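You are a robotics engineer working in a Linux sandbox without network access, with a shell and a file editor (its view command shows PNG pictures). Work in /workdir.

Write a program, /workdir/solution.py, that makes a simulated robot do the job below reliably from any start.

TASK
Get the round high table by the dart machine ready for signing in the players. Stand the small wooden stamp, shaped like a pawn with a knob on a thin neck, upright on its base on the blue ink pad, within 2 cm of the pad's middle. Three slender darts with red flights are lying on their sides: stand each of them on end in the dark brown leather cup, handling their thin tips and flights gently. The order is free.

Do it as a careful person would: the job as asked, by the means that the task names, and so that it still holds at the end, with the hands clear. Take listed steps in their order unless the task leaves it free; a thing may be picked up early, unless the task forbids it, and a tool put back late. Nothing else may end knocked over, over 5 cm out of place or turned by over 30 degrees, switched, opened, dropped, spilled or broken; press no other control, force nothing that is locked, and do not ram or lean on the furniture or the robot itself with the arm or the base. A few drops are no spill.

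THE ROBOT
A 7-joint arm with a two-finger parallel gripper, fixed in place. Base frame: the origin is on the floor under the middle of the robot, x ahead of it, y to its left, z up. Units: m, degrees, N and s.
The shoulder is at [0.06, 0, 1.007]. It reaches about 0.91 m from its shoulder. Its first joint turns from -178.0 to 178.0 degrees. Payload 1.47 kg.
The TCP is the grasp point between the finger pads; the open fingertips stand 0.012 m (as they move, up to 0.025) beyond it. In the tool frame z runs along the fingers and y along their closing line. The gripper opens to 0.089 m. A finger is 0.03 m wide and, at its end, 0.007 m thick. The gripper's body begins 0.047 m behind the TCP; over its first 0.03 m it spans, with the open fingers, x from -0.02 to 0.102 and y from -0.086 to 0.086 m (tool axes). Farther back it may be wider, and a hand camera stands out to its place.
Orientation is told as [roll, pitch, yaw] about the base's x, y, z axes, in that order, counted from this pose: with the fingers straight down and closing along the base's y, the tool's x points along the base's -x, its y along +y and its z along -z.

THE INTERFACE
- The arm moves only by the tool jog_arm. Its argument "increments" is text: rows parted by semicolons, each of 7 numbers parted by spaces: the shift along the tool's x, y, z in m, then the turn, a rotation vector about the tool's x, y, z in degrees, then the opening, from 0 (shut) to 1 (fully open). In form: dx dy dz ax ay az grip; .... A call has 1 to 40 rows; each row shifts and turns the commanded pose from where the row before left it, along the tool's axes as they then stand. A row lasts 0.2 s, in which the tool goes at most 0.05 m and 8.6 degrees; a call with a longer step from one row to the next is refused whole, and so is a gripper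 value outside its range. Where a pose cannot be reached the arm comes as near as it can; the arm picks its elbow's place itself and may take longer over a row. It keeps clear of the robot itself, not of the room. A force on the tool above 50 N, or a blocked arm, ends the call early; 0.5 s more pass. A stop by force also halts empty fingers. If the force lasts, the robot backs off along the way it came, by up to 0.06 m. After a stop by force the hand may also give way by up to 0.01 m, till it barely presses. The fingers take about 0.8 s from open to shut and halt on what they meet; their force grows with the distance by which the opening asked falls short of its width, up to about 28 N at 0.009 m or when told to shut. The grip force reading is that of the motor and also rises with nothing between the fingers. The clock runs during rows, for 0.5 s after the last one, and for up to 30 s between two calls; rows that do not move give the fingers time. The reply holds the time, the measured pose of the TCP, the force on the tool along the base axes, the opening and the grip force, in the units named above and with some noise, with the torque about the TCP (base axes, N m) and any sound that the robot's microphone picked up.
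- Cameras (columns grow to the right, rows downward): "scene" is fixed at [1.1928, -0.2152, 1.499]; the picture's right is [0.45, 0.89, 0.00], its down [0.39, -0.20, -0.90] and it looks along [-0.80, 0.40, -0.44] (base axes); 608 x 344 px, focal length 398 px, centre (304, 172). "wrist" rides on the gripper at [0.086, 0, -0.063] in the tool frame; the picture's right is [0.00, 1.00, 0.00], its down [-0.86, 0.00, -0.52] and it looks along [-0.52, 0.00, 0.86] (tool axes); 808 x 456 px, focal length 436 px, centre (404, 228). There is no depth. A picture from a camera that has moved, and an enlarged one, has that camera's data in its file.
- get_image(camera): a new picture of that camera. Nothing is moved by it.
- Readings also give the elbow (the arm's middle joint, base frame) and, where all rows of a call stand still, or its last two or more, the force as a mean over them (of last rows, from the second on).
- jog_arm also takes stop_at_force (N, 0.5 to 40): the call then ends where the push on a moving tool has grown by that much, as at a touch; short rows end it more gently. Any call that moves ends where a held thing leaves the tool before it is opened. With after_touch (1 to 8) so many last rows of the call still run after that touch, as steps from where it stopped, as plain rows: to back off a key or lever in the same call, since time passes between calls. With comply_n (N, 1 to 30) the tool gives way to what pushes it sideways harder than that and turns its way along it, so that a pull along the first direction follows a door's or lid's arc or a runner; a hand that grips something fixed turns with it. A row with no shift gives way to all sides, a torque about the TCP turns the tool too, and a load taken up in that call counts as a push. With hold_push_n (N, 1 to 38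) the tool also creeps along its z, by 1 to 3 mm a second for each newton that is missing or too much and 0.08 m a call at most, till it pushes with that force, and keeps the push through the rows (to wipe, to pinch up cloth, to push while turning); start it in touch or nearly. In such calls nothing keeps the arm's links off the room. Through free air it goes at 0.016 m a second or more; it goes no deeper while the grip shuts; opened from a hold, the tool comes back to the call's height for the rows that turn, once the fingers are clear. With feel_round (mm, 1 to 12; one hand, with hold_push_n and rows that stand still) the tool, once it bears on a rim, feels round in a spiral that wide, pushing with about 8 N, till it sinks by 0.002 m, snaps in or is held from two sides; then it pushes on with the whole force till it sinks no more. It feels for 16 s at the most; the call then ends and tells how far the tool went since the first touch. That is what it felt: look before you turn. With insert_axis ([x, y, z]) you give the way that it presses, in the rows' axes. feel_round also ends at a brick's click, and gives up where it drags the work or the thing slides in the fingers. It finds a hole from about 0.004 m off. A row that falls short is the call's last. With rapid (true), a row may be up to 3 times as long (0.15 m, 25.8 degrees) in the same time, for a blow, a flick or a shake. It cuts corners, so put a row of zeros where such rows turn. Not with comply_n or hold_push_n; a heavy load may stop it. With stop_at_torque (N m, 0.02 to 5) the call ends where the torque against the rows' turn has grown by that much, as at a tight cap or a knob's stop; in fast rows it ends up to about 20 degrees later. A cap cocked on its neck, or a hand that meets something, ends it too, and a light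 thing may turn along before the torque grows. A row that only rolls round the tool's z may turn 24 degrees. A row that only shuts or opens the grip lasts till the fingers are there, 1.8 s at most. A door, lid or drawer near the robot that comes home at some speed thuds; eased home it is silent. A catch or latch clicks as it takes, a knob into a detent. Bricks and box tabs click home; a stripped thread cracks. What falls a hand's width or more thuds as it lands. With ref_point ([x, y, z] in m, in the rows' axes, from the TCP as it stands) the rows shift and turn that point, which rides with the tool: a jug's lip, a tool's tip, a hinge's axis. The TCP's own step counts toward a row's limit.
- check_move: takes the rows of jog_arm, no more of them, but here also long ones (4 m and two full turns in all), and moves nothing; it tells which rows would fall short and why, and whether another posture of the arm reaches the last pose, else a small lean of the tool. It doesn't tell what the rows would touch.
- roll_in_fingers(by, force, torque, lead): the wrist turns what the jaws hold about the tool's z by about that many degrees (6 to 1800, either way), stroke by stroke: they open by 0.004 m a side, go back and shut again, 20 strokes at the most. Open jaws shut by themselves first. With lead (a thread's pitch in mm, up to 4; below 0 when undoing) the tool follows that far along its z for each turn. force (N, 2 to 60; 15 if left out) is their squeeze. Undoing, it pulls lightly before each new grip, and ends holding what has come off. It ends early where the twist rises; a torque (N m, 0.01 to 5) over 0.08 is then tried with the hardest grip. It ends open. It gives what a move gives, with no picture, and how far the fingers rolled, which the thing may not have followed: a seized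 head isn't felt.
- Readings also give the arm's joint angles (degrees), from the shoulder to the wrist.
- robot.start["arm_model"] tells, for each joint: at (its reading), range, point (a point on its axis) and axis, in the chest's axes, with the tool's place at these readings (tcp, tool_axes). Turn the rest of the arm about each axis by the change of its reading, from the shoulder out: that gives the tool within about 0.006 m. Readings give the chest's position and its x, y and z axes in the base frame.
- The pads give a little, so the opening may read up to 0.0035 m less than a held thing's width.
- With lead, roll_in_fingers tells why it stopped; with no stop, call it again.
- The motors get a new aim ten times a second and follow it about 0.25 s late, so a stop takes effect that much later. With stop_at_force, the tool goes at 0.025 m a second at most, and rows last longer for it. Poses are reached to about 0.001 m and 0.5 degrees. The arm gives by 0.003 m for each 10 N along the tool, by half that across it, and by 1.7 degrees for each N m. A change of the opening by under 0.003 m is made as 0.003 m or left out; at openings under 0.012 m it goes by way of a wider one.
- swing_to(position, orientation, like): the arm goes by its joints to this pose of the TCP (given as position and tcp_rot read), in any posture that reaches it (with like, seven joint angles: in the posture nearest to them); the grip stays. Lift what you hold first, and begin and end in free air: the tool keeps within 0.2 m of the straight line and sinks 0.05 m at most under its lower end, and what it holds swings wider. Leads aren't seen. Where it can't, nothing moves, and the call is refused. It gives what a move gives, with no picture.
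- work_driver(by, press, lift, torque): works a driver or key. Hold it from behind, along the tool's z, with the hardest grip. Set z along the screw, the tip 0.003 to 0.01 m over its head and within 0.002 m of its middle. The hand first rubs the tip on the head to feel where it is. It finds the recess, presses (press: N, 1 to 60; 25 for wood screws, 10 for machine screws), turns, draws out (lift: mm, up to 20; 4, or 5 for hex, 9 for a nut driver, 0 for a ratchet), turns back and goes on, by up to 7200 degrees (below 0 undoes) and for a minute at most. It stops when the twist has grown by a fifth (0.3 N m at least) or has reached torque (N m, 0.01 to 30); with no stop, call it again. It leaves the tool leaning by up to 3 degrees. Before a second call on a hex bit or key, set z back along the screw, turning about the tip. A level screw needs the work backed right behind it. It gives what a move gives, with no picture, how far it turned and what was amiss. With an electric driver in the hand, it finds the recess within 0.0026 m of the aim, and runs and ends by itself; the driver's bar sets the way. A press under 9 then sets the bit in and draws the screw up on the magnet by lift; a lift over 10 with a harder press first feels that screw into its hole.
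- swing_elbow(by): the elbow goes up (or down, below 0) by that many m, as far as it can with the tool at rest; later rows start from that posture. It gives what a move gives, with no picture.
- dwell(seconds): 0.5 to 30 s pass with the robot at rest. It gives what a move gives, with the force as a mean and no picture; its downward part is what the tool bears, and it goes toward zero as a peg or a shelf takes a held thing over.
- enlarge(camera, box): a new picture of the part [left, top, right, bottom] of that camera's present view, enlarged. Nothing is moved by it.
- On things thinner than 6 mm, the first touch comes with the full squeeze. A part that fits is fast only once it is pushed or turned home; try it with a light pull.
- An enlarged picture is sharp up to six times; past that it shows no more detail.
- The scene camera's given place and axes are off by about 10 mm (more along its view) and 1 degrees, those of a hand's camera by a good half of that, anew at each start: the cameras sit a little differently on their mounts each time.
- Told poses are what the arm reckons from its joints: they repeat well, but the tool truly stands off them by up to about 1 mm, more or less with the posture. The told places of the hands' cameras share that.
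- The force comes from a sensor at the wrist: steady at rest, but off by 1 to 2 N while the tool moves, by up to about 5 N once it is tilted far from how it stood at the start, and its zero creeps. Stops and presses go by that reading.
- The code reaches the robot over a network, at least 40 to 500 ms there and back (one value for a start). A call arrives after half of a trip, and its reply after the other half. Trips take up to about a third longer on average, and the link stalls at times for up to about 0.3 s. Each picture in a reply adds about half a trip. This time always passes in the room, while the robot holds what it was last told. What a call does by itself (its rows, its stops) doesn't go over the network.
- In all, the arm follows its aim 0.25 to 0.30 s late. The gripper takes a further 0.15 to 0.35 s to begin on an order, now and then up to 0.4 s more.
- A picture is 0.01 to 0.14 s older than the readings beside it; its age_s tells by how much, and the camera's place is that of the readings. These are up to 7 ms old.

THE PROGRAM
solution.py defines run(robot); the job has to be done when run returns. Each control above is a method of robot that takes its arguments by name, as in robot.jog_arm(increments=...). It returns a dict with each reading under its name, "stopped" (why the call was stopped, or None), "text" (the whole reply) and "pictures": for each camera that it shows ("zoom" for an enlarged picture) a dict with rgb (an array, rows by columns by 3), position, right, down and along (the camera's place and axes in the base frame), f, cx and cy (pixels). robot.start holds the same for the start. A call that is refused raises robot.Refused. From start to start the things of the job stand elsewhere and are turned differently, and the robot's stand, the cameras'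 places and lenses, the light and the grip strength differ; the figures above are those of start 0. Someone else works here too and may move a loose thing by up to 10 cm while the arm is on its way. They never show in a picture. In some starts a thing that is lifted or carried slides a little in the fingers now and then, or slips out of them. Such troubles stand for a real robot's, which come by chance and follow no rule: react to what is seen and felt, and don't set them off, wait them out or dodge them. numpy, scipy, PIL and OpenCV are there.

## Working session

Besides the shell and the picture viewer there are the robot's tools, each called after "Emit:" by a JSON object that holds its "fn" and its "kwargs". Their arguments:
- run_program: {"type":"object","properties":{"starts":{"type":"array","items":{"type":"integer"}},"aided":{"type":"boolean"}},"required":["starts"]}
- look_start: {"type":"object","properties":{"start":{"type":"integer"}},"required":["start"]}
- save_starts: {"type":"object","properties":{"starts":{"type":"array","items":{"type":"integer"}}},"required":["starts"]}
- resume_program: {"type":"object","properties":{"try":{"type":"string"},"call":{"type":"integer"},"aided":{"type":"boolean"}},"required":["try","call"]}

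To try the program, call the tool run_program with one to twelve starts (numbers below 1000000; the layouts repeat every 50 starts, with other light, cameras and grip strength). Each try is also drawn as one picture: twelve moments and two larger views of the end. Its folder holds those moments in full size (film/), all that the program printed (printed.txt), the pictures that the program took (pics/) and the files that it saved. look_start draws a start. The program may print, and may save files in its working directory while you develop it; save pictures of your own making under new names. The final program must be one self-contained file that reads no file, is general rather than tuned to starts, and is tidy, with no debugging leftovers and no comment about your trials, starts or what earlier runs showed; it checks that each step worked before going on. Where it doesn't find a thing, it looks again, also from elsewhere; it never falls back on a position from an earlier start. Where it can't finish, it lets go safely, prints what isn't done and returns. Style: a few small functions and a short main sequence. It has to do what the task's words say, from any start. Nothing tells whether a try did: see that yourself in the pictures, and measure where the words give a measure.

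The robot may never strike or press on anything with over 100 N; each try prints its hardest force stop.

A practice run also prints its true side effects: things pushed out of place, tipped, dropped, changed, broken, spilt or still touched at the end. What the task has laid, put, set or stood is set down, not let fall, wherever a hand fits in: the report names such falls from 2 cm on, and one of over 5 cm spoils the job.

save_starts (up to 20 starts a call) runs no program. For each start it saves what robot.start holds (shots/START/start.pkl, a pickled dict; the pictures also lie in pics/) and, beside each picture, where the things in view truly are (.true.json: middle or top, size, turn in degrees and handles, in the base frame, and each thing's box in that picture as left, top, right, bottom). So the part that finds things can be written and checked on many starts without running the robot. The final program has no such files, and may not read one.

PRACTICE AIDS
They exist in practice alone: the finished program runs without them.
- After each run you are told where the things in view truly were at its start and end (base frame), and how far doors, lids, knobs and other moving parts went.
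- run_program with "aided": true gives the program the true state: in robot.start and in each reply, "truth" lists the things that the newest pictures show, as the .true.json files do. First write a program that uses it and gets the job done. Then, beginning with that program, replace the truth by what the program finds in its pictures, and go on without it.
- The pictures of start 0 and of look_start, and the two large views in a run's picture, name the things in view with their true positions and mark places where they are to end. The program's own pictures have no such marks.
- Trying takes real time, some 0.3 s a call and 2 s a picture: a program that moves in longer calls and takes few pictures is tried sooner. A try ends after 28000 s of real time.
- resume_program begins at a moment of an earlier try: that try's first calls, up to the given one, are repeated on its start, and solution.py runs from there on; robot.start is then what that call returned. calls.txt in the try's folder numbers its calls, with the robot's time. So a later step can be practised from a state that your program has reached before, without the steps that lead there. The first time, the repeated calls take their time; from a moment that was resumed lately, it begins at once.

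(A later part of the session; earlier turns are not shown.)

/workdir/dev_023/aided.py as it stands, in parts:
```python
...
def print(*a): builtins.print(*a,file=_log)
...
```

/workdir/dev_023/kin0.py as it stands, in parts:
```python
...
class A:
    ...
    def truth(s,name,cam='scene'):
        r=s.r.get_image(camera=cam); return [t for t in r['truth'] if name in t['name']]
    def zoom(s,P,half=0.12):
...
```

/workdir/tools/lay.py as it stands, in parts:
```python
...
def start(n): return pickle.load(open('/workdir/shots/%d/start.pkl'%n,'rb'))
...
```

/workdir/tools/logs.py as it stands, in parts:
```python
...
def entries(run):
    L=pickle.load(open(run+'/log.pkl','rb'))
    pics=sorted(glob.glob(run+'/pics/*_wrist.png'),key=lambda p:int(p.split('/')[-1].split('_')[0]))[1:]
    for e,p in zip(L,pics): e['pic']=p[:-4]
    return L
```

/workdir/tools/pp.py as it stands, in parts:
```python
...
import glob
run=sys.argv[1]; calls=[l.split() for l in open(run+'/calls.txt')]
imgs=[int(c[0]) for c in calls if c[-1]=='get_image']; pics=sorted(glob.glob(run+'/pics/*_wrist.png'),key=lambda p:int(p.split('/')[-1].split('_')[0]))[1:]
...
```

```bash
cd /workdir && python3 - <<'E'
import glob,cv2,numpy as np
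def pics(s):
    run=f'runs/023_start{s}'
    calls=[l.split() for l in open(run+'/calls.txt')]
    imgs=[int(c[0]) for c in calls if c[-1]=='get_image']
    P=sorted(glob.glob(run+'/pics/*_wrist.png'),key=lambda p:int(p.split('/')[-1].split('_')[0]))[1:]
    return dict(zip(imgs,P))
rows=[]
for s,cs in [(561443,[88,90,98,100]),(561443,[204,206,217,219]),(778820,[160,162,171,173]),(989230,[134,141,150,152]),(883388,[78,80,85,87])]:
    P=pics(s); r=[]
    for c in cs:
        c=min(P,key=lambda k:abs(k-c))
        im=cv2.resize((255*(cv2.imread(P[c])/255.)**0.8).astype(np.uint8),None,fx=0.55,fy=0.55,interpolation=cv2.INTER_AREA)
        cv2.putText(im,f'{s} call {c}',(5,18),0,0.55,(0,255,0),2); r.append(im)
    rows.append(np.hstack(r))
w=max(r.shape[1] for r in rows)
cv2.imwrite('view/retries_023.png',np.vstack([np.pad(r,((0,0),(0,w-r.shape[1]),(0,0))) for r in rows]))
E
```

```text
(no output)
```

View /workdir/view/retries_023.png

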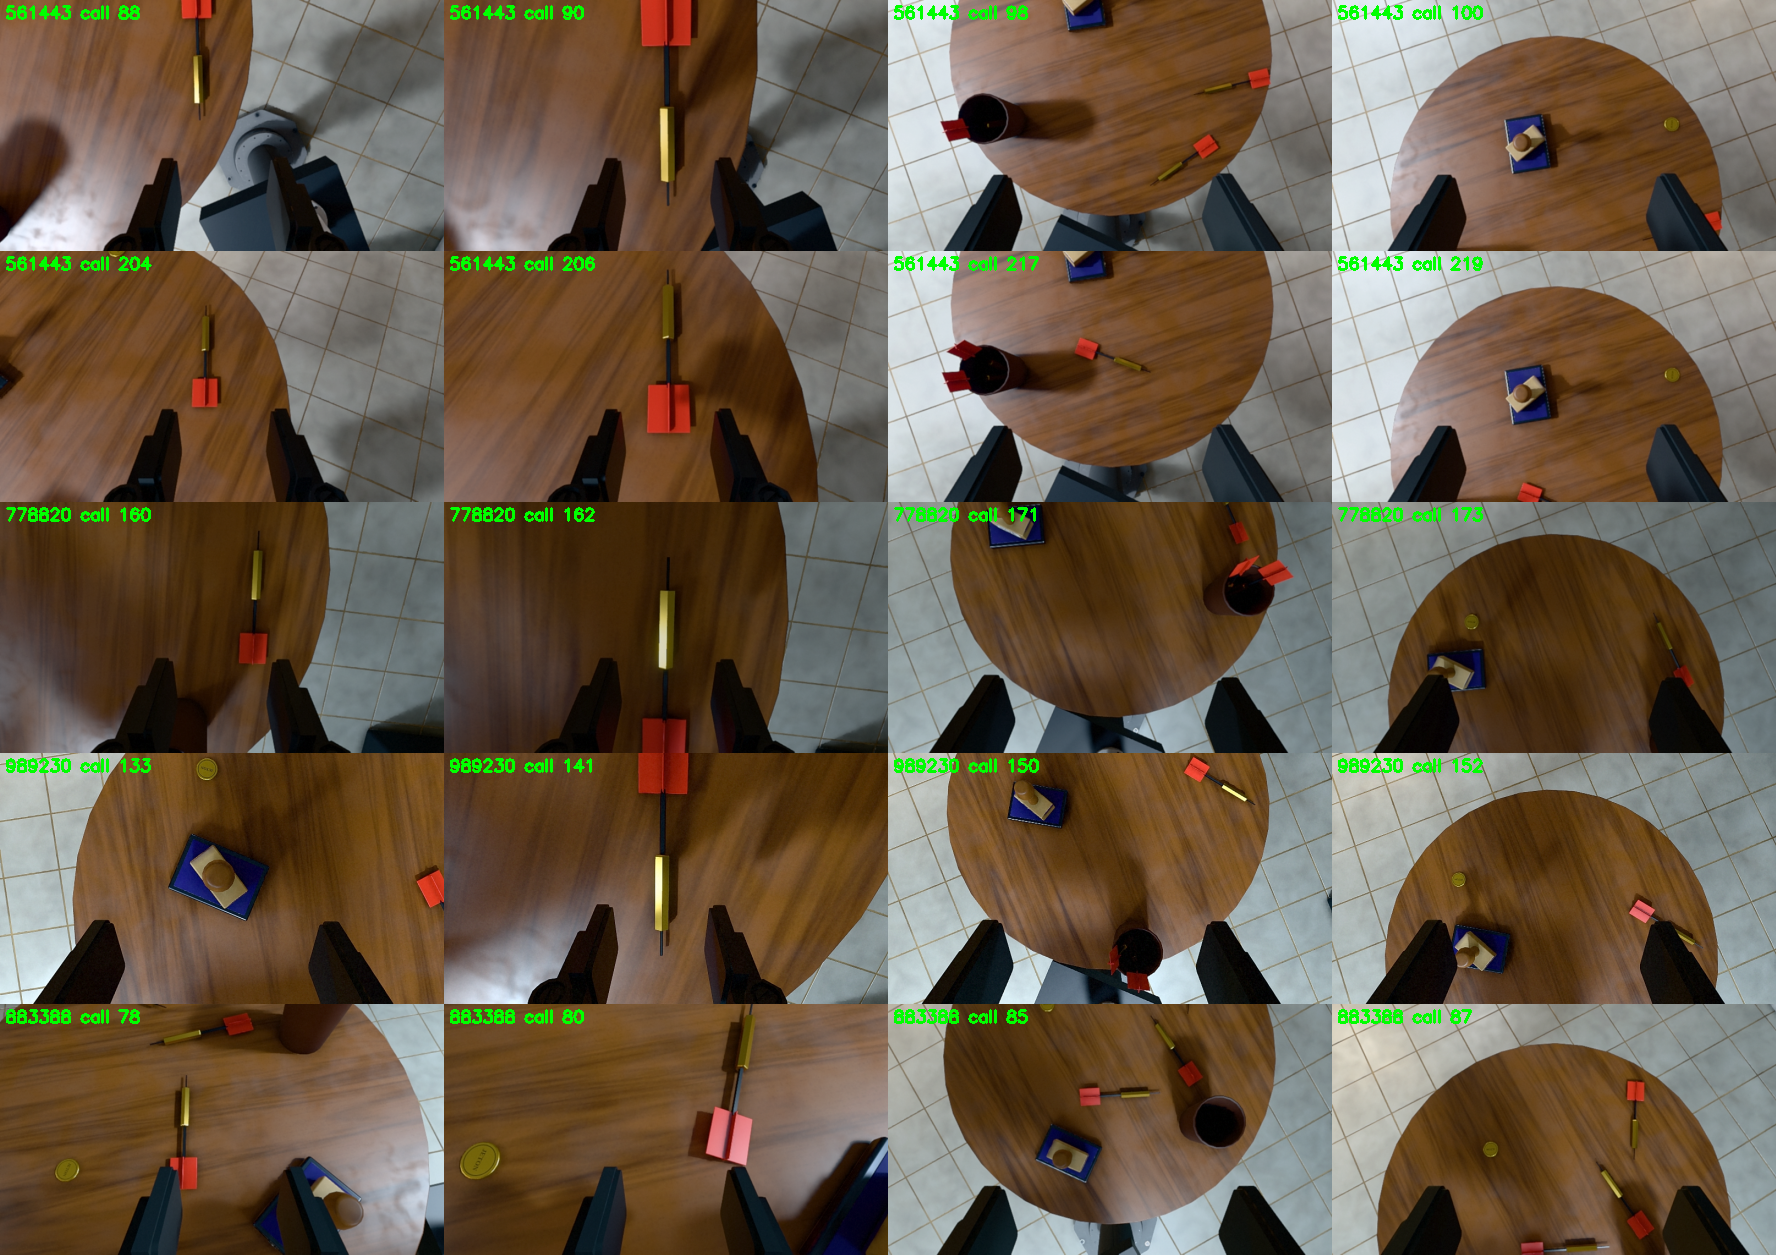

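```bash
cd /workdir && python3 - <<'E'
import random,glob,re
used={int(re.search(r'start(\d+)',p).group(1)) for p in glob.glob('runs/*start*')}|{int(p.split('/')[-1]) for p in glob.glob('shots/*') if p.split('/')[-1].isdigit()}
done={s%50 for s in [880576,537298,654159,268853,778820,376951,834820,724985,989230,883388,412707,561443]}
rest=[l for l in range(50) if l not in done]; random.shuffle(rest)
S=[]
for l in rest:
    while (s:=50*random.randrange(100,19999)+l) in used: pass
    S.append(s)
print(len(S)); [print(S[i:i+10]) for i in range(0,len(S),10)]
E
md5sum solution.py runs/023_start561443/solution.py; df -h /workdir | tail -1
```

```text
39
[117323, 912186, 207358, 532871, 75632, 381489, 370241, 444475, 195155, 41984]
[173790, 642861, 276065, 953074, 446437, 210399, 740104, 621042, 365568, 271972]
[202063, 310296, 231352, 216066, 382295, 693133, 208979, 840677, 668267, 127594]
[105197, 335000, 812778, 121164, 269469, 897262, 562756, 810931, 361060]
6be7fe949ce1c855166f11ae025038dc  solution.py
6be7fe949ce1c855166f11ae025038dc  runs/023_start561443/solution.py
/dev/vda        252G  5.7G   76G   7% /
```

Emit:
{"fn": "run_program", "kwargs": {"starts": [117323,912186,207358,532871,75632,381489,370241,444475,195155,41984]}}

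```text
start 117323: the program ran to its end; ended at 313 s after 208 calls; force stops 0; side effects: none; picture: runs/024_start117323/film.png
truly, at the start (base frame, m): rubber stamp middle [0.573, 0.213, 1.026], turned -135.0 degrees; ink pad middle [0.549, 0.34, 0.994], turned -133.0 degrees; soft-tip dart middle [0.664, 0.273, 0.992], turned -59.0 degrees; dice cup middle [0.401, 0.214, 1.032], turned 130.0 degrees; soft-tip dart middle [0.637, 0.134, 0.992], turned -130.0 degrees; soft-tip dart middle [0.664, 0.083, 0.992], turned -128.0 degrees
truly, at the end (base frame, m): rubber stamp middle [0.548, 0.339, 1.039], turned -133.0 degrees; ink pad middle [0.549, 0.34, 0.994], turned -133.0 degrees; soft-tip dart middle [0.408, 0.226, 1.052], turned 50.0 degrees; dice cup middle [0.401, 0.214, 1.032], turned 130.0 degrees; soft-tip dart middle [0.417, 0.198, 1.052], turned -37.0 degrees; soft-tip dart middle [0.416, 0.232, 1.051], turned 66.0 degrees; brass token middle [0.662, 0.379, 0.988], turned 109.0 degrees
Starting the step anew: the dart is no longer where it was.
Done.

start 912186: the program ran to its end; ended at 360 s after 217 calls; force stops 0; side effects: none; picture: runs/024_start912186/film.png
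truly, at the start (base frame, m): rubber stamp middle [0.514, 0.418, 1.026], turned -135.0 degrees; ink pad middle [0.535, 0.29, 0.994], turned 95.0 degrees; soft-tip dart middle [0.632, 0.193, 0.992], turned -132.0 degrees; dice cup middle [0.44, 0.214, 1.032], turned 152.0 degrees; soft-tip dart middle [0.664, 0.161, 0.992], turned -130.0 degrees; soft-tip dart middle [0.787, 0.229, 0.992], turned -35.0 degrees
truly, at the end (base frame, m): rubber stamp middle [0.533, 0.29, 1.039], turned -99.0 degrees; ink pad middle [0.535, 0.29, 0.994], turned 95.0 degrees; soft-tip dart middle [0.458, 0.227, 1.051], turned 15.0 degrees; dice cup middle [0.441, 0.214, 1.032], turned 152.0 degrees; soft-tip dart middle [0.458, 0.198, 1.052], turned -56.0 degrees; soft-tip dart middle [0.45, 0.204, 1.052], turned -47.0 degrees; brass token middle [0.689, 0.406, 0.988], turned 109.0 degrees
Starting the step anew: the dart is no longer where it was.
Done.

start 207358: the program ran to its end; ended at 390 s after 258 calls; force stops 0; side effects: none; picture: runs/024_start207358/film.png
truly, at the start (base frame, m): rubber stamp middle [0.571, -0.197, 1.026], turned 180.0 degrees; ink pad middle [0.681, -0.186, 0.994], turned 74.0 degrees; soft-tip dart middle [0.615, -0.356, 0.992], turned -108.0 degrees; dice cup middle [0.376, -0.329, 1.032], turned 170.0 degrees; soft-tip dart middle [0.74, -0.417, 0.992], turned -8.0 degrees; soft-tip dart middle [0.66, -0.516, 0.992], turned 174.0 degrees
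truly, at the end (base frame, m): rubber stamp middle [0.68, -0.185, 1.039], turned -151.0 degrees; ink pad middle [0.681, -0.186, 0.994], turned 74.0 degrees; soft-tip dart middle [0.379, -0.353, 1.052], turned -102.0 degrees; dice cup middle [0.376, -0.329, 1.032], turned 170.0 degrees; soft-tip dart middle [0.362, -0.338, 1.051], turned -155.0 degrees; soft-tip dart middle [0.354, -0.334, 1.052], turned -156.0 degrees
Starting the step anew: the held thing left the fingers.
Starting the step anew: the held thing left the fingers.
Done.

start 532871: the program ran to its end; ended at 406 s after 221 calls; force stops 0; side effects: none; picture: runs/024_start532871/film.png
truly, at the start (base frame, m): rubber stamp middle [0.524, 0.274, 1.026], turned -135.0 degrees; ink pad middle [0.595, 0.39, 0.994], turned -126.0 degrees; soft-tip dart middle [0.71, 0.21, 0.992], turned 66.0 degrees; dice cup middle [0.639, -0.049, 1.032], turned 46.0 degrees; soft-tip dart middle [0.733, 0.091, 0.992], turned -130.0 degrees; soft-tip dart middle [0.805, 0.048, 0.992], turned -161.0 degrees
truly, at the end (base frame, m): rubber stamp middle [0.594, 0.389, 1.039], turned -127.0 degrees; ink pad middle [0.595, 0.39, 0.994], turned -126.0 degrees; soft-tip dart middle [0.661, -0.045, 1.052], turned -2.0 degrees; dice cup middle [0.638, -0.049, 1.032], turned 46.0 degrees; soft-tip dart middle [0.644, -0.027, 1.051], turned 61.0 degrees; soft-tip dart middle [0.646, -0.036, 1.051], turned 65.0 degrees
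Done.

start 75632: the program ran to its end; ended at 323 s after 198 calls; force stops 0; side effects: none; picture: runs/024_start75632/film.png
truly, at the start (base frame, m): rubber stamp middle [0.74, -0.003, 1.026], turned 45.0 degrees; ink pad middle [0.612, -0.067, 0.994], turned 45.0 degrees; soft-tip dart middle [0.62, 0.114, 0.992], turned 57.0 degrees; dice cup middle [0.645, 0.288, 1.032], turned -179.0 degrees; soft-tip dart middle [0.49, 0.029, 0.992], turned 40.0 degrees; soft-tip dart middle [0.447, 0.124, 0.992], turned 173.0 degrees
truly, at the end (base frame, m): rubber stamp middle [0.611, -0.066, 1.039], turned 45.0 degrees; ink pad middle [0.612, -0.067, 0.994], turned 45.0 degrees; soft-tip dart middle [0.659, 0.299, 1.052], turned 43.0 degrees; dice cup middle [0.645, 0.288, 1.032], turned -179.0 degrees; soft-tip dart middle [0.666, 0.277, 1.052], turned -17.0 degrees; soft-tip dart middle [0.66, 0.308, 1.052], turned 51.0 degrees
Done.

start 381489: the program ran to its end; ended at 323 s after 176 calls; force stops 0; side effects: none; picture: runs/024_start381489/film.png
truly, at the start (base frame, m): rubber stamp middle [0.465, 0.27, 1.026], turned -135.0 degrees; ink pad middle [0.607, 0.444, 0.994], turned 164.0 degrees; soft-tip dart middle [0.593, 0.141, 0.992], turned 33.0 degrees; dice cup middle [0.423, 0.347, 1.032], turned 11.0 degrees; soft-tip dart middle [0.734, 0.169, 0.992], turned -132.0 degrees; soft-tip dart middle [0.766, 0.129, 0.992], turned -137.0 degrees
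truly, at the end (base frame, m): rubber stamp middle [0.607, 0.444, 1.039], turned 165.0 degrees; ink pad middle [0.607, 0.444, 0.994], turned 164.0 degrees; soft-tip dart middle [0.432, 0.336, 1.052], turned -59.0 degrees; dice cup middle [0.424, 0.346, 1.032], turned 11.0 degrees; soft-tip dart middle [0.436, 0.327, 1.052], turned -48.0 degrees; soft-tip dart middle [0.444, 0.358, 1.052], turned 19.0 degrees; brass token middle [0.76, 0.405, 0.988], turned 109.0 degrees
Done.

start 370241: the program ran to its end; ended at 362 s after 226 calls; force stops 0; side effects: none; picture: runs/024_start370241/film.png
truly, at the start (base frame, m): rubber stamp middle [0.466, -0.168, 1.026], turned 180.0 degrees; ink pad middle [0.659, -0.249, 0.994], turned -139.0 degrees; soft-tip dart middle [0.583, -0.378, 0.992], turned -177.0 degrees; dice cup middle [0.419, -0.38, 1.032], turned 108.0 degrees; soft-tip dart middle [0.713, -0.443, 0.992], turned 130.0 degrees; soft-tip dart middle [0.587, -0.501, 0.992], turned -50.0 degrees
truly, at the end (base frame, m): rubber stamp middle [0.657, -0.249, 1.039], turned -154.0 degrees; ink pad middle [0.659, -0.249, 0.994], turned -139.0 degrees; soft-tip dart middle [0.416, -0.397, 1.052], turned -109.0 degrees; dice cup middle [0.42, -0.38, 1.032], turned 108.0 degrees; soft-tip dart middle [0.407, -0.4, 1.052], turned -113.0 degrees; soft-tip dart middle [0.437, -0.396, 1.052], turned -59.0 degrees
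Starting the step anew: the held thing left the fingers.
Done.

start 444475: the program ran to its end; ended at 359 s after 221 calls; force stops 0; side effects: none; picture: runs/024_start444475/film.png
truly, at the start (base frame, m): rubber stamp middle [0.4, 0.24, 1.026], turned -135.0 degrees; ink pad middle [0.472, 0.298, 0.994], turned -56.0 degrees; soft-tip dart middle [0.608, 0.354, 0.992], turned -153.0 degrees; dice cup middle [0.448, 0.028, 1.032], turned -113.0 degrees; soft-tip dart middle [0.556, 0.197, 0.992], turned -130.0 degrees; soft-tip dart middle [0.672, 0.264, 0.992], turned -74.0 degrees
truly, at the end (base frame, m): rubber stamp middle [0.472, 0.299, 1.039], turned -117.0 degrees; ink pad middle [0.472, 0.298, 0.994], turned -56.0 degrees; soft-tip dart middle [0.463, 0.025, 1.052], turned -13.0 degrees; dice cup middle [0.448, 0.028, 1.032], turned -113.0 degrees; soft-tip dart middle [0.457, 0.049, 1.052], turned 58.0 degrees; soft-tip dart middle [0.472, 0.022, 1.052], turned 3.0 degrees
Done.

start 195155: the program ran to its end; ended at 281 s after 166 calls; force stops 0; side effects: none; picture: runs/024_start195155/film.png
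truly, at the start (base frame, m): rubber stamp middle [0.508, 0.406, 1.026], turned 180.0 degrees; ink pad middle [0.469, 0.488, 0.994], turned -15.0 degrees; soft-tip dart middle [0.515, 0.195, 0.992], turned 59.0 degrees; dice cup middle [0.219, 0.397, 1.032], turned 106.0 degrees; soft-tip dart middle [0.363, 0.154, 0.992], turned -178.0 degrees; soft-tip dart middle [0.383, 0.1, 0.992], turned 178.0 degrees; brass token middle [0.574, 0.3, 0.988], turned 64.0 degrees
truly, at the end (base frame, m): rubber stamp middle [0.468, 0.488, 1.039], turned 165.0 degrees; ink pad middle [0.469, 0.488, 0.994], turned -15.0 degrees; soft-tip dart middle [0.209, 0.408, 1.052], turned 131.0 degrees; dice cup middle [0.219, 0.397, 1.032], turned 106.0 degrees; soft-tip dart middle [0.202, 0.414, 1.052], turned 115.0 degrees; soft-tip dart middle [0.233, 0.415, 1.051], turned 63.0 degrees; brass token middle [0.574, 0.3, 0.988], turned 64.0 degrees
Done.

start 41984: the program ran to its end; ended at 343 s after 184 calls; force stops 0; side effects: none; picture: runs/024_start41984/film.png
truly, at the start (base frame, m): rubber stamp middle [0.501, 0.25, 1.026], turned -135.0 degrees; ink pad middle [0.515, 0.383, 0.994], turned 58.0 degrees; soft-tip dart middle [0.782, 0.315, 0.992], turned 26.0 degrees; dice cup middle [0.419, 0.187, 1.032], turned -27.0 degrees; soft-tip dart middle [0.673, 0.17, 0.992], turned -130.0 degrees; soft-tip dart middle [0.777, 0.101, 0.992], turned -134.0 degrees
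truly, at the end (base frame, m): rubber stamp middle [0.513, 0.383, 1.039], turned -122.0 degrees; ink pad middle [0.515, 0.383, 0.994], turned 58.0 degrees; soft-tip dart middle [0.429, 0.178, 1.052], turned -44.0 degrees; dice cup middle [0.419, 0.187, 1.032], turned -27.0 degrees; soft-tip dart middle [0.436, 0.171, 1.052], turned -41.0 degrees; soft-tip dart middle [0.435, 0.204, 1.052], turned 32.0 degrees
Done.
```

Emit:
{"fn": "run_program", "kwargs": {"starts": [173790,642861,276065,953074,446437,210399,740104,621042,365568,271972]}}

```text
start 173790: the program ran to its end; ended at 316 s after 172 calls; force stops 0; side effects: none; picture: runs/025_start173790/film.png
truly, at the start (base frame, m): rubber stamp middle [0.584, 0.32, 1.026], turned -135.0 degrees; ink pad middle [0.544, 0.409, 0.994], turned 130.0 degrees; soft-tip dart middle [0.656, 0.23, 0.992], turned -81.0 degrees; dice cup middle [0.397, 0.113, 1.032], turned -173.0 degrees; soft-tip dart middle [0.71, 0.115, 0.992], turned -130.0 degrees; soft-tip dart middle [0.785, 0.102, 0.992], turned 32.0 degrees
truly, at the end (base frame, m): rubber stamp middle [0.544, 0.409, 1.039], turned -95.0 degrees; ink pad middle [0.544, 0.409, 0.994], turned 130.0 degrees; soft-tip dart middle [0.378, 0.1, 1.052], turned -122.0 degrees; dice cup middle [0.397, 0.113, 1.032], turned -173.0 degrees; soft-tip dart middle [0.407, 0.092, 1.051], turned -82.0 degrees; soft-tip dart middle [0.387, 0.098, 1.052], turned -123.0 degrees
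Done.

start 642861: the program ran to its end; ended at 385 s after 203 calls; force stops 0; side effects: none; picture: runs/025_start642861/film.png
truly, at the start (base frame, m): rubber stamp middle [0.672, -0.176, 1.026], turned 180.0 degrees; ink pad middle [0.638, -0.082, 0.994], turned -101.0 degrees; soft-tip dart middle [0.738, -0.339, 0.992], turned -88.0 degrees; dice cup middle [0.495, -0.112, 1.032], turned -122.0 degrees; soft-tip dart middle [0.668, -0.336, 0.992], turned 107.0 degrees; soft-tip dart middle [0.543, -0.376, 0.992], turned -113.0 degrees
truly, at the end (base frame, m): rubber stamp middle [0.638, -0.082, 1.039], turned -101.0 degrees; ink pad middle [0.638, -0.082, 0.994], turned -101.0 degrees; soft-tip dart middle [0.495, -0.096, 1.052], turned 86.0 degrees; dice cup middle [0.495, -0.112, 1.032], turned -122.0 degrees; soft-tip dart middle [0.493, -0.088, 1.051], turned 58.0 degrees; soft-tip dart middle [0.518, -0.11, 1.052], turned 5.0 degrees; brass token middle [0.774, -0.122, 0.988], turned 64.0 degrees
Done.

start 276065: the program ran to its end; ended at 340 s after 172 calls; force stops 0; side effects: none; picture: runs/025_start276065/film.png
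truly, at the start (base frame, m): rubber stamp middle [0.558, 0.443, 1.026], turned -135.0 degrees; ink pad middle [0.497, 0.361, 0.994], turned -82.0 degrees; soft-tip dart middle [0.545, 0.28, 0.992], turned -132.0 degrees; dice cup middle [0.367, 0.151, 1.032], turned 17.0 degrees; soft-tip dart middle [0.498, 0.189, 0.992], turned 132.0 degrees; soft-tip dart middle [0.651, 0.183, 0.992], turned -111.0 degrees
truly, at the end (base frame, m): rubber stamp middle [0.498, 0.361, 1.039], turned -81.0 degrees; ink pad middle [0.497, 0.361, 0.994], turned -82.0 degrees; soft-tip dart middle [0.386, 0.137, 1.052], turned -24.0 degrees; dice cup middle [0.367, 0.151, 1.032], turned 17.0 degrees; soft-tip dart middle [0.38, 0.17, 1.052], turned 50.0 degrees; soft-tip dart middle [0.385, 0.149, 1.051], turned -4.0 degrees
Done.

start 953074: the program ran to its end; ended at 325 s after 162 calls; force stops 0; side effects: none; picture: runs/025_start953074/film.png
truly, at the start (base frame, m): rubber stamp middle [0.438, 0.339, 1.026], turned -135.0 degrees; ink pad middle [0.573, 0.375, 0.994], turned -135.0 degrees; soft-tip dart middle [0.5, 0.25, 0.992], turned 129.0 degrees; dice cup middle [0.437, 0.129, 1.032], turned 83.0 degrees; soft-tip dart middle [0.61, 0.26, 0.992], turned -79.0 degrees; soft-tip dart middle [0.673, 0.151, 0.992], turned -137.0 degrees
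truly, at the end (base frame, m): rubber stamp middle [0.572, 0.375, 1.039], turned -136.0 degrees; ink pad middle [0.573, 0.375, 0.994], turned -135.0 degrees; soft-tip dart middle [0.458, 0.119, 1.052], turned -38.0 degrees; dice cup middle [0.437, 0.129, 1.032], turned 83.0 degrees; soft-tip dart middle [0.428, 0.108, 1.052], turned -106.0 degrees; soft-tip dart middle [0.435, 0.113, 1.051], turned -98.0 degrees
Done.

start 446437: the program ran to its end; ended at 373 s after 226 calls; force stops 0; side effects: none; picture: runs/025_start446437/film.png
truly, at the start (base frame, m): rubber stamp middle [0.561, 0.366, 1.026], turned -135.0 degrees; ink pad middle [0.639, 0.304, 0.994], turned 46.0 degrees; soft-tip dart middle [0.712, 0.272, 0.992], turned 37.0 degrees; dice cup middle [0.59, 0.074, 1.032], turned 40.0 degrees; soft-tip dart middle [0.669, 0.151, 0.992], turned 148.0 degrees; soft-tip dart middle [0.785, 0.074, 0.992], turned -164.0 degrees
truly, at the end (base frame, m): rubber stamp middle [0.638, 0.305, 1.039], turned -134.0 degrees; ink pad middle [0.639, 0.304, 0.994], turned 46.0 degrees; soft-tip dart middle [0.613, 0.082, 1.051], turned -2.0 degrees; dice cup middle [0.591, 0.074, 1.032], turned 40.0 degrees; soft-tip dart middle [0.6, 0.053, 1.052], turned -54.0 degrees; soft-tip dart middle [0.605, 0.063, 1.051], turned -38.0 degrees
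Done.

start 210399: the program ran to its end; ended at 363 s after 199 calls; force stops 0; side effects: none; picture: runs/025_start210399/film.png
truly, at the start (base frame, m): rubber stamp middle [0.567, 0.31, 1.026], turned -135.0 degrees; ink pad middle [0.508, 0.369, 0.994], turned -135.0 degrees; soft-tip dart middle [0.475, 0.085, 0.992], turned -77.0 degrees; dice cup middle [0.431, 0.26, 1.032], turned 158.0 degrees; soft-tip dart middle [0.539, -0.02, 0.992], turned -141.0 degrees; soft-tip dart middle [0.656, 0.058, 0.992], turned -50.0 degrees
truly, at the end (base frame, m): rubber stamp middle [0.506, 0.369, 1.039], turned -135.0 degrees; ink pad middle [0.508, 0.369, 0.994], turned -135.0 degrees; soft-tip dart middle [0.449, 0.245, 1.052], turned -22.0 degrees; dice cup middle [0.431, 0.26, 1.032], turned 158.0 degrees; soft-tip dart middle [0.446, 0.276, 1.052], turned 30.0 degrees; soft-tip dart middle [0.443, 0.252, 1.052], turned -33.0 degrees; brass token middle [0.603, 0.421, 0.988], turned 109.0 degrees
Starting the step anew: the fingers missed the dart.
Done.

start 740104: the program ran to its end; ended at 451 s after 246 calls; force stops 0; side effects: none; picture: runs/025_start740104/film.png
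truly, at the start (base frame, m): rubber stamp middle [0.547, 0.374, 1.026], turned -135.0 degrees; ink pad middle [0.505, 0.443, 0.994], turned -135.0 degrees; soft-tip dart middle [0.543, 0.282, 0.992], turned -132.0 degrees; dice cup middle [0.491, 0.081, 1.032], turned -42.0 degrees; soft-tip dart middle [0.671, 0.347, 0.992], turned 61.0 degrees; soft-tip dart middle [0.721, 0.288, 0.992], turned -142.0 degrees
truly, at the end (base frame, m): rubber stamp middle [0.504, 0.443, 1.039], turned -136.0 degrees; ink pad middle [0.505, 0.443, 0.994], turned -135.0 degrees; soft-tip dart middle [0.5, 0.06, 1.052], turned -59.0 degrees; dice cup middle [0.491, 0.081, 1.032], turned -42.0 degrees; soft-tip dart middle [0.513, 0.09, 1.052], turned 11.0 degrees; soft-tip dart middle [0.5, 0.069, 1.051], turned -66.0 degrees
Starting the step anew: the held thing left the fingers.
Starting the step anew: the held thing left the fingers.
Starting the step anew: the held thing left the fingers.
Done.

start 621042: the program ran to its end; ended at 350 s after 236 calls; force stops 0; side effects: none; picture: runs/025_start621042/film.png
truly, at the start (base frame, m): rubber stamp middle [0.436, 0.333, 1.026], turned -135.0 degrees; ink pad middle [0.522, 0.479, 0.994], turned 58.0 degrees; soft-tip dart middle [0.636, 0.188, 0.992], turned -132.0 degrees; dice cup middle [0.525, 0.246, 1.032], turned -47.0 degrees; soft-tip dart middle [0.593, 0.081, 0.992], turned -42.0 degrees; soft-tip dart middle [0.73, 0.098, 0.992], turned 1.0 degrees
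truly, at the end (base frame, m): rubber stamp middle [0.523, 0.478, 1.039], turned -122.0 degrees; ink pad middle [0.522, 0.479, 0.994], turned 58.0 degrees; soft-tip dart middle [0.548, 0.251, 1.052], turned 19.0 degrees; dice cup middle [0.525, 0.246, 1.032], turned -47.0 degrees; soft-tip dart middle [0.521, 0.269, 1.052], turned 88.0 degrees; soft-tip dart middle [0.538, 0.249, 1.052], turned 12.0 degrees; brass token middle [0.693, 0.402, 0.988], turned 109.0 degrees
Starting the step anew: the fingers missed the dart.
Done.

start 365568: the program ran to its end; ended at 358 s after 195 calls; force stops 0; side effects: none; picture: runs/025_start365568/film.png
truly, at the start (base frame, m): rubber stamp middle [0.561, 0.331, 1.026], turned -135.0 degrees; ink pad middle [0.542, 0.405, 0.994], turned -135.0 degrees; soft-tip dart middle [0.688, 0.362, 0.992], turned 122.0 degrees; dice cup middle [0.45, 0.228, 1.032], turned -10.0 degrees; soft-tip dart middle [0.612, 0.212, 0.992], turned -130.0 degrees; soft-tip dart middle [0.711, 0.148, 0.992], turned -9.0 degrees
truly, at the end (base frame, m): rubber stamp middle [0.542, 0.405, 1.039], turned -135.0 degrees; ink pad middle [0.542, 0.405, 0.994], turned -135.0 degrees; soft-tip dart middle [0.466, 0.221, 1.052], turned -21.0 degrees; dice cup middle [0.45, 0.227, 1.032], turned -10.0 degrees; soft-tip dart middle [0.469, 0.212, 1.052], turned -24.0 degrees; soft-tip dart middle [0.467, 0.243, 1.052], turned 34.0 degrees; brass token middle [0.637, 0.457, 0.988], turned 109.0 degrees
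Done.

start 271972: the program ran to its end; ended at 349 s after 222 calls; force stops 0; side effects: none; picture: runs/025_start271972/film.png
truly, at the start (base frame, m): rubber stamp middle [0.595, 0.42, 1.026], turned -135.0 degrees; ink pad middle [0.659, 0.351, 0.994], turned 126.0 degrees; soft-tip dart middle [0.448, 0.325, 0.992], turned -167.0 degrees; dice cup middle [0.397, 0.126, 1.032], turned 90.0 degrees; soft-tip dart middle [0.555, 0.217, 0.992], turned -14.0 degrees; soft-tip dart middle [0.517, 0.144, 0.992], turned 129.0 degrees
truly, at the end (base frame, m): rubber stamp middle [0.658, 0.35, 1.039], turned -173.0 degrees; ink pad middle [0.659, 0.351, 0.994], turned 126.0 degrees; soft-tip dart middle [0.398, 0.151, 1.052], turned 89.0 degrees; dice cup middle [0.397, 0.127, 1.032], turned 90.0 degrees; soft-tip dart middle [0.374, 0.131, 1.052], turned 154.0 degrees; soft-tip dart middle [0.397, 0.142, 1.052], turned 85.0 degrees
Starting the step anew: the fingers missed the dart.
Done.
```

Emit:
{"fn": "run_program", "kwargs": {"starts": [202063,310296,231352,216066,382295,693133,208979,840677,668267,127594]}}

```text
start 202063: the program ran to its end; ended at 293 s after 176 calls; force stops 0; side effects: none; picture: runs/026_start202063/film.png
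truly, at the start (base frame, m): rubber stamp middle [0.3, 0.771, 1.026], turned -90.0 degrees; ink pad middle [0.17, 0.644, 0.994], turned -8.0 degrees; soft-tip dart middle [0.439, 0.605, 0.992], turned 82.0 degrees; dice cup middle [0.163, 0.457, 1.032], turned -33.0 degrees; soft-tip dart middle [0.513, 0.633, 0.992], turned -85.0 degrees; soft-tip dart middle [0.557, 0.633, 0.992], turned -92.0 degrees
truly, at the end (base frame, m): rubber stamp middle [0.167, 0.641, 1.039], turned -8.0 degrees; ink pad middle [0.17, 0.644, 0.994], turned -8.0 degrees; soft-tip dart middle [0.175, 0.447, 1.052], turned -36.0 degrees; dice cup middle [0.164, 0.456, 1.032], turned -33.0 degrees; soft-tip dart middle [0.184, 0.442, 1.052], turned -21.0 degrees; soft-tip dart middle [0.18, 0.473, 1.051], turned 40.0 degrees
Done.

start 310296: the program ran to its end; ended at 351 s after 212 calls; force stops 0; side effects: none; picture: runs/026_start310296/film.png
truly, at the start (base frame, m): rubber stamp middle [0.418, 0.431, 1.026], turned -135.0 degrees; ink pad middle [0.518, 0.391, 0.994], turned -114.0 degrees; soft-tip dart middle [0.59, 0.305, 0.992], turned -132.0 degrees; dice cup middle [0.379, 0.24, 1.032], turned 58.0 degrees; soft-tip dart middle [0.529, 0.167, 0.992], turned -118.0 degrees; soft-tip dart middle [0.587, 0.112, 0.992], turned 61.0 degrees
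truly, at the end (base frame, m): rubber stamp middle [0.518, 0.391, 1.039], turned -130.0 degrees; ink pad middle [0.518, 0.391, 0.994], turned -114.0 degrees; soft-tip dart middle [0.393, 0.236, 1.052], turned -19.0 degrees; dice cup middle [0.379, 0.24, 1.032], turned 58.0 degrees; soft-tip dart middle [0.402, 0.232, 1.052], turned -13.0 degrees; soft-tip dart middle [0.391, 0.261, 1.052], turned 61.0 degrees
Starting the step anew: the held thing left the fingers.
Done.

start 231352: the program ran to its end; ended at 318 s after 208 calls; force stops 0; side effects: none; picture: runs/026_start231352/film.png
truly, at the start (base frame, m): rubber stamp middle [0.554, 0.16, 1.026], turned -135.0 degrees; ink pad middle [0.611, 0.256, 0.994], turned 144.0 degrees; soft-tip dart middle [0.789, 0.165, 0.992], turned 67.0 degrees; dice cup middle [0.398, 0.21, 1.032], turned 9.0 degrees; soft-tip dart middle [0.736, 0.018, 0.992], turned -130.0 degrees; soft-tip dart middle [0.767, -0.013, 0.992], turned -137.0 degrees
truly, at the end (base frame, m): rubber stamp middle [0.61, 0.257, 1.039], turned -96.0 degrees; ink pad middle [0.611, 0.256, 0.994], turned 144.0 degrees; soft-tip dart middle [0.411, 0.207, 1.052], turned -18.0 degrees; dice cup middle [0.398, 0.21, 1.032], turned 9.0 degrees; soft-tip dart middle [0.393, 0.19, 1.05], turned -75.0 degrees; soft-tip dart middle [0.42, 0.208, 1.051], turned -35.0 degrees
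Starting the step anew: the held thing left the fingers.
Done.

start 216066: the program ran to its end; ended at 429 s after 237 calls; force stops 0; side effects: none; picture: runs/026_start216066/film.png
truly, at the start (base frame, m): rubber stamp middle [0.523, 0.27, 1.026], turned -135.0 degrees; ink pad middle [0.612, 0.408, 0.994], turned 166.0 degrees; soft-tip dart middle [0.635, 0.26, 0.992], turned -132.0 degrees; dice cup middle [0.588, 0.111, 1.032], turned -66.0 degrees; soft-tip dart middle [0.71, 0.226, 0.992], turned 32.0 degrees; soft-tip dart middle [0.823, 0.284, 0.992], turned -21.0 degrees
truly, at the end (base frame, m): rubber stamp middle [0.61, 0.409, 1.039], turned -135.0 degrees; ink pad middle [0.612, 0.408, 0.994], turned 166.0 degrees; soft-tip dart middle [0.597, 0.133, 1.052], turned 65.0 degrees; dice cup middle [0.588, 0.111, 1.032], turned -66.0 degrees; soft-tip dart middle [0.61, 0.105, 1.052], turned -8.0 degrees; soft-tip dart middle [0.605, 0.112, 1.051], turned 0.0 degrees
Starting the step anew: the fingers missed the dart.
Done.

start 382295: the program ran to its end; ended at 548 s after 259 calls; force stops 0; side effects: none; picture: runs/026_start382295/film.png
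truly, at the start (base frame, m): rubber stamp middle [0.477, 0.311, 1.026], turned -135.0 degrees; ink pad middle [0.66, 0.361, 0.994], turned -146.0 degrees; soft-tip dart middle [0.57, 0.252, 0.992], turned 88.0 degrees; dice cup middle [0.36, 0.241, 1.032], turned 155.0 degrees; soft-tip dart middle [0.64, 0.188, 0.992], turned 56.0 degrees; soft-tip dart middle [0.729, 0.122, 0.992], turned 69.0 degrees
truly, at the end (base frame, m): rubber stamp middle [0.658, 0.361, 1.039], turned -146.0 degrees; ink pad middle [0.66, 0.361, 0.994], turned -146.0 degrees; soft-tip dart middle [0.382, 0.23, 1.052], turned -20.0 degrees; dice cup middle [0.36, 0.241, 1.032], turned 155.0 degrees; soft-tip dart middle [0.372, 0.26, 1.051], turned 36.0 degrees; soft-tip dart middle [0.373, 0.235, 1.052], turned -25.0 degrees
Done.

start 693133: the program ran to its end; ended at 369 s after 211 calls; force stops 0; side effects: none; picture: runs/026_start693133/film.png
truly, at the start (base frame, m): rubber stamp middle [0.634, 0.385, 1.026], turned 180.0 degrees; ink pad middle [0.488, 0.405, 0.994], turned 168.0 degrees; soft-tip dart middle [0.64, 0.209, 0.992], turned -168.0 degrees; dice cup middle [0.404, 0.19, 1.032], turned 171.0 degrees; soft-tip dart middle [0.737, 0.135, 0.992], turned 91.0 degrees; soft-tip dart middle [0.678, 0.015, 0.992], turned 166.0 degrees
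truly, at the end (base frame, m): rubber stamp middle [0.487, 0.408, 1.039], turned 168.0 degrees; ink pad middle [0.488, 0.405, 0.994], turned 168.0 degrees; soft-tip dart middle [0.415, 0.21, 1.052], turned 74.0 degrees; dice cup middle [0.404, 0.19, 1.032], turned 171.0 degrees; soft-tip dart middle [0.397, 0.206, 1.051], turned 114.0 degrees; soft-tip dart middle [0.385, 0.204, 1.052], turned 134.0 degrees
Done.

start 208979: the program ran to its end; ended at 418 s after 285 calls; force stops 0; side effects: none; picture: runs/026_start208979/film.png
truly, at the start (base frame, m): rubber stamp middle [0.509, 0.441, 1.026], turned -135.0 degrees; ink pad middle [0.525, 0.355, 0.994], turned -135.0 degrees; soft-tip dart middle [0.664, 0.329, 0.992], turned 98.0 degrees; dice cup middle [0.457, 0.21, 1.032], turned -92.0 degrees; soft-tip dart middle [0.594, 0.162, 0.992], turned -130.0 degrees; soft-tip dart middle [0.625, 0.131, 0.992], turned -137.0 degrees
truly, at the end (base frame, m): rubber stamp middle [0.524, 0.356, 1.039], turned -135.0 degrees; ink pad middle [0.525, 0.355, 0.994], turned -135.0 degrees; soft-tip dart middle [0.463, 0.196, 1.052], turned -71.0 degrees; dice cup middle [0.458, 0.211, 1.032], turned -93.0 degrees; soft-tip dart middle [0.481, 0.213, 1.052], turned 10.0 degrees; soft-tip dart middle [0.464, 0.188, 1.051], turned -44.0 degrees; brass token middle [0.619, 0.407, 0.988], turned 109.0 degrees
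Starting the step anew: the pad is no longer where it was.
Starting the step anew: the held thing left the fingers.
Starting the step anew: the held thing left the fingers.
Done.

start 840677: the program ran to its end; ended at 288 s after 182 calls; force stops 0; side effects: none; picture: runs/026_start840677/film.png
truly, at the start (base frame, m): rubber stamp middle [0.39, 0.317, 1.026], turned -135.0 degrees; ink pad middle [0.546, 0.455, 0.994], turned -102.0 degrees; soft-tip dart middle [0.558, 0.192, 0.992], turned 132.0 degrees; dice cup middle [0.39, 0.188, 1.032], turned 179.0 degrees; soft-tip dart middle [0.678, 0.239, 0.992], turned -20.0 degrees; soft-tip dart middle [0.686, 0.08, 0.992], turned -123.0 degrees
truly, at the end (base frame, m): rubber stamp middle [0.547, 0.458, 1.039], turned -117.0 degrees; ink pad middle [0.546, 0.455, 0.994], turned -102.0 degrees; soft-tip dart middle [0.398, 0.211, 1.052], turned 90.0 degrees; dice cup middle [0.39, 0.188, 1.032], turned 179.0 degrees; soft-tip dart middle [0.391, 0.205, 1.052], turned 93.0 degrees; soft-tip dart middle [0.37, 0.198, 1.051], turned 140.0 degrees; brass token middle [0.699, 0.396, 0.988], turned 109.0 degrees
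Done.

start 668267: the program ran to its end; ended at 428 s after 254 calls; force stops 0; side effects: none; picture: runs/026_start668267/film.png
truly, at the start (base frame, m): rubber stamp middle [0.685, 0.091, 1.026], turned 0.0 degrees; ink pad middle [0.586, 0.024, 0.994], turned 0.0 degrees; soft-tip dart middle [0.507, 0.194, 0.992], turned 113.0 degrees; dice cup middle [0.754, -0.064, 1.032], turned 30.0 degrees; soft-tip dart middle [0.62, 0.206, 0.992], turned 5.0 degrees; soft-tip dart middle [0.624, 0.333, 0.992], turned 68.0 degrees; brass token middle [0.429, 0.05, 0.988], turned -116.0 degrees
truly, at the end (base frame, m): rubber stamp middle [0.59, 0.024, 1.039], turned 1.0 degrees; ink pad middle [0.586, 0.024, 0.994], turned 0.0 degrees; soft-tip dart middle [0.777, -0.058, 1.051], turned -16.0 degrees; dice cup middle [0.754, -0.064, 1.032], turned 30.0 degrees; soft-tip dart middle [0.768, -0.081, 1.051], turned -36.0 degrees; soft-tip dart middle [0.768, -0.061, 1.052], turned 2.0 degrees; brass token middle [0.429, 0.05, 0.988], turned -116.0 degrees
Starting the step anew: the held thing left the fingers.
Done.

start 127594: the program ran to its end; ended at 428 s after 249 calls; force stops 0; side effects: none; picture: runs/026_start127594/film.png
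truly, at the start (base frame, m): rubber stamp middle [0.509, 0.174, 1.026], turned -135.0 degrees; ink pad middle [0.504, 0.349, 0.994], turned -77.0 degrees; soft-tip dart middle [0.604, 0.248, 0.992], turned -51.0 degrees; dice cup middle [0.501, 0.037, 1.032], turned -57.0 degrees; soft-tip dart middle [0.614, 0.111, 0.992], turned -130.0 degrees; soft-tip dart middle [0.731, 0.197, 0.992], turned -131.0 degrees
truly, at the end (base frame, m): rubber stamp middle [0.504, 0.351, 1.039], turned -107.0 degrees; ink pad middle [0.504, 0.349, 0.994], turned -77.0 degrees; soft-tip dart middle [0.513, 0.017, 1.052], turned -50.0 degrees; dice cup middle [0.501, 0.037, 1.032], turned -57.0 degrees; soft-tip dart middle [0.522, 0.045, 1.052], turned 9.0 degrees; soft-tip dart middle [0.513, 0.026, 1.051], turned -44.0 degrees; brass token middle [0.639, 0.357, 0.988], turned 109.0 degrees
Done.
```

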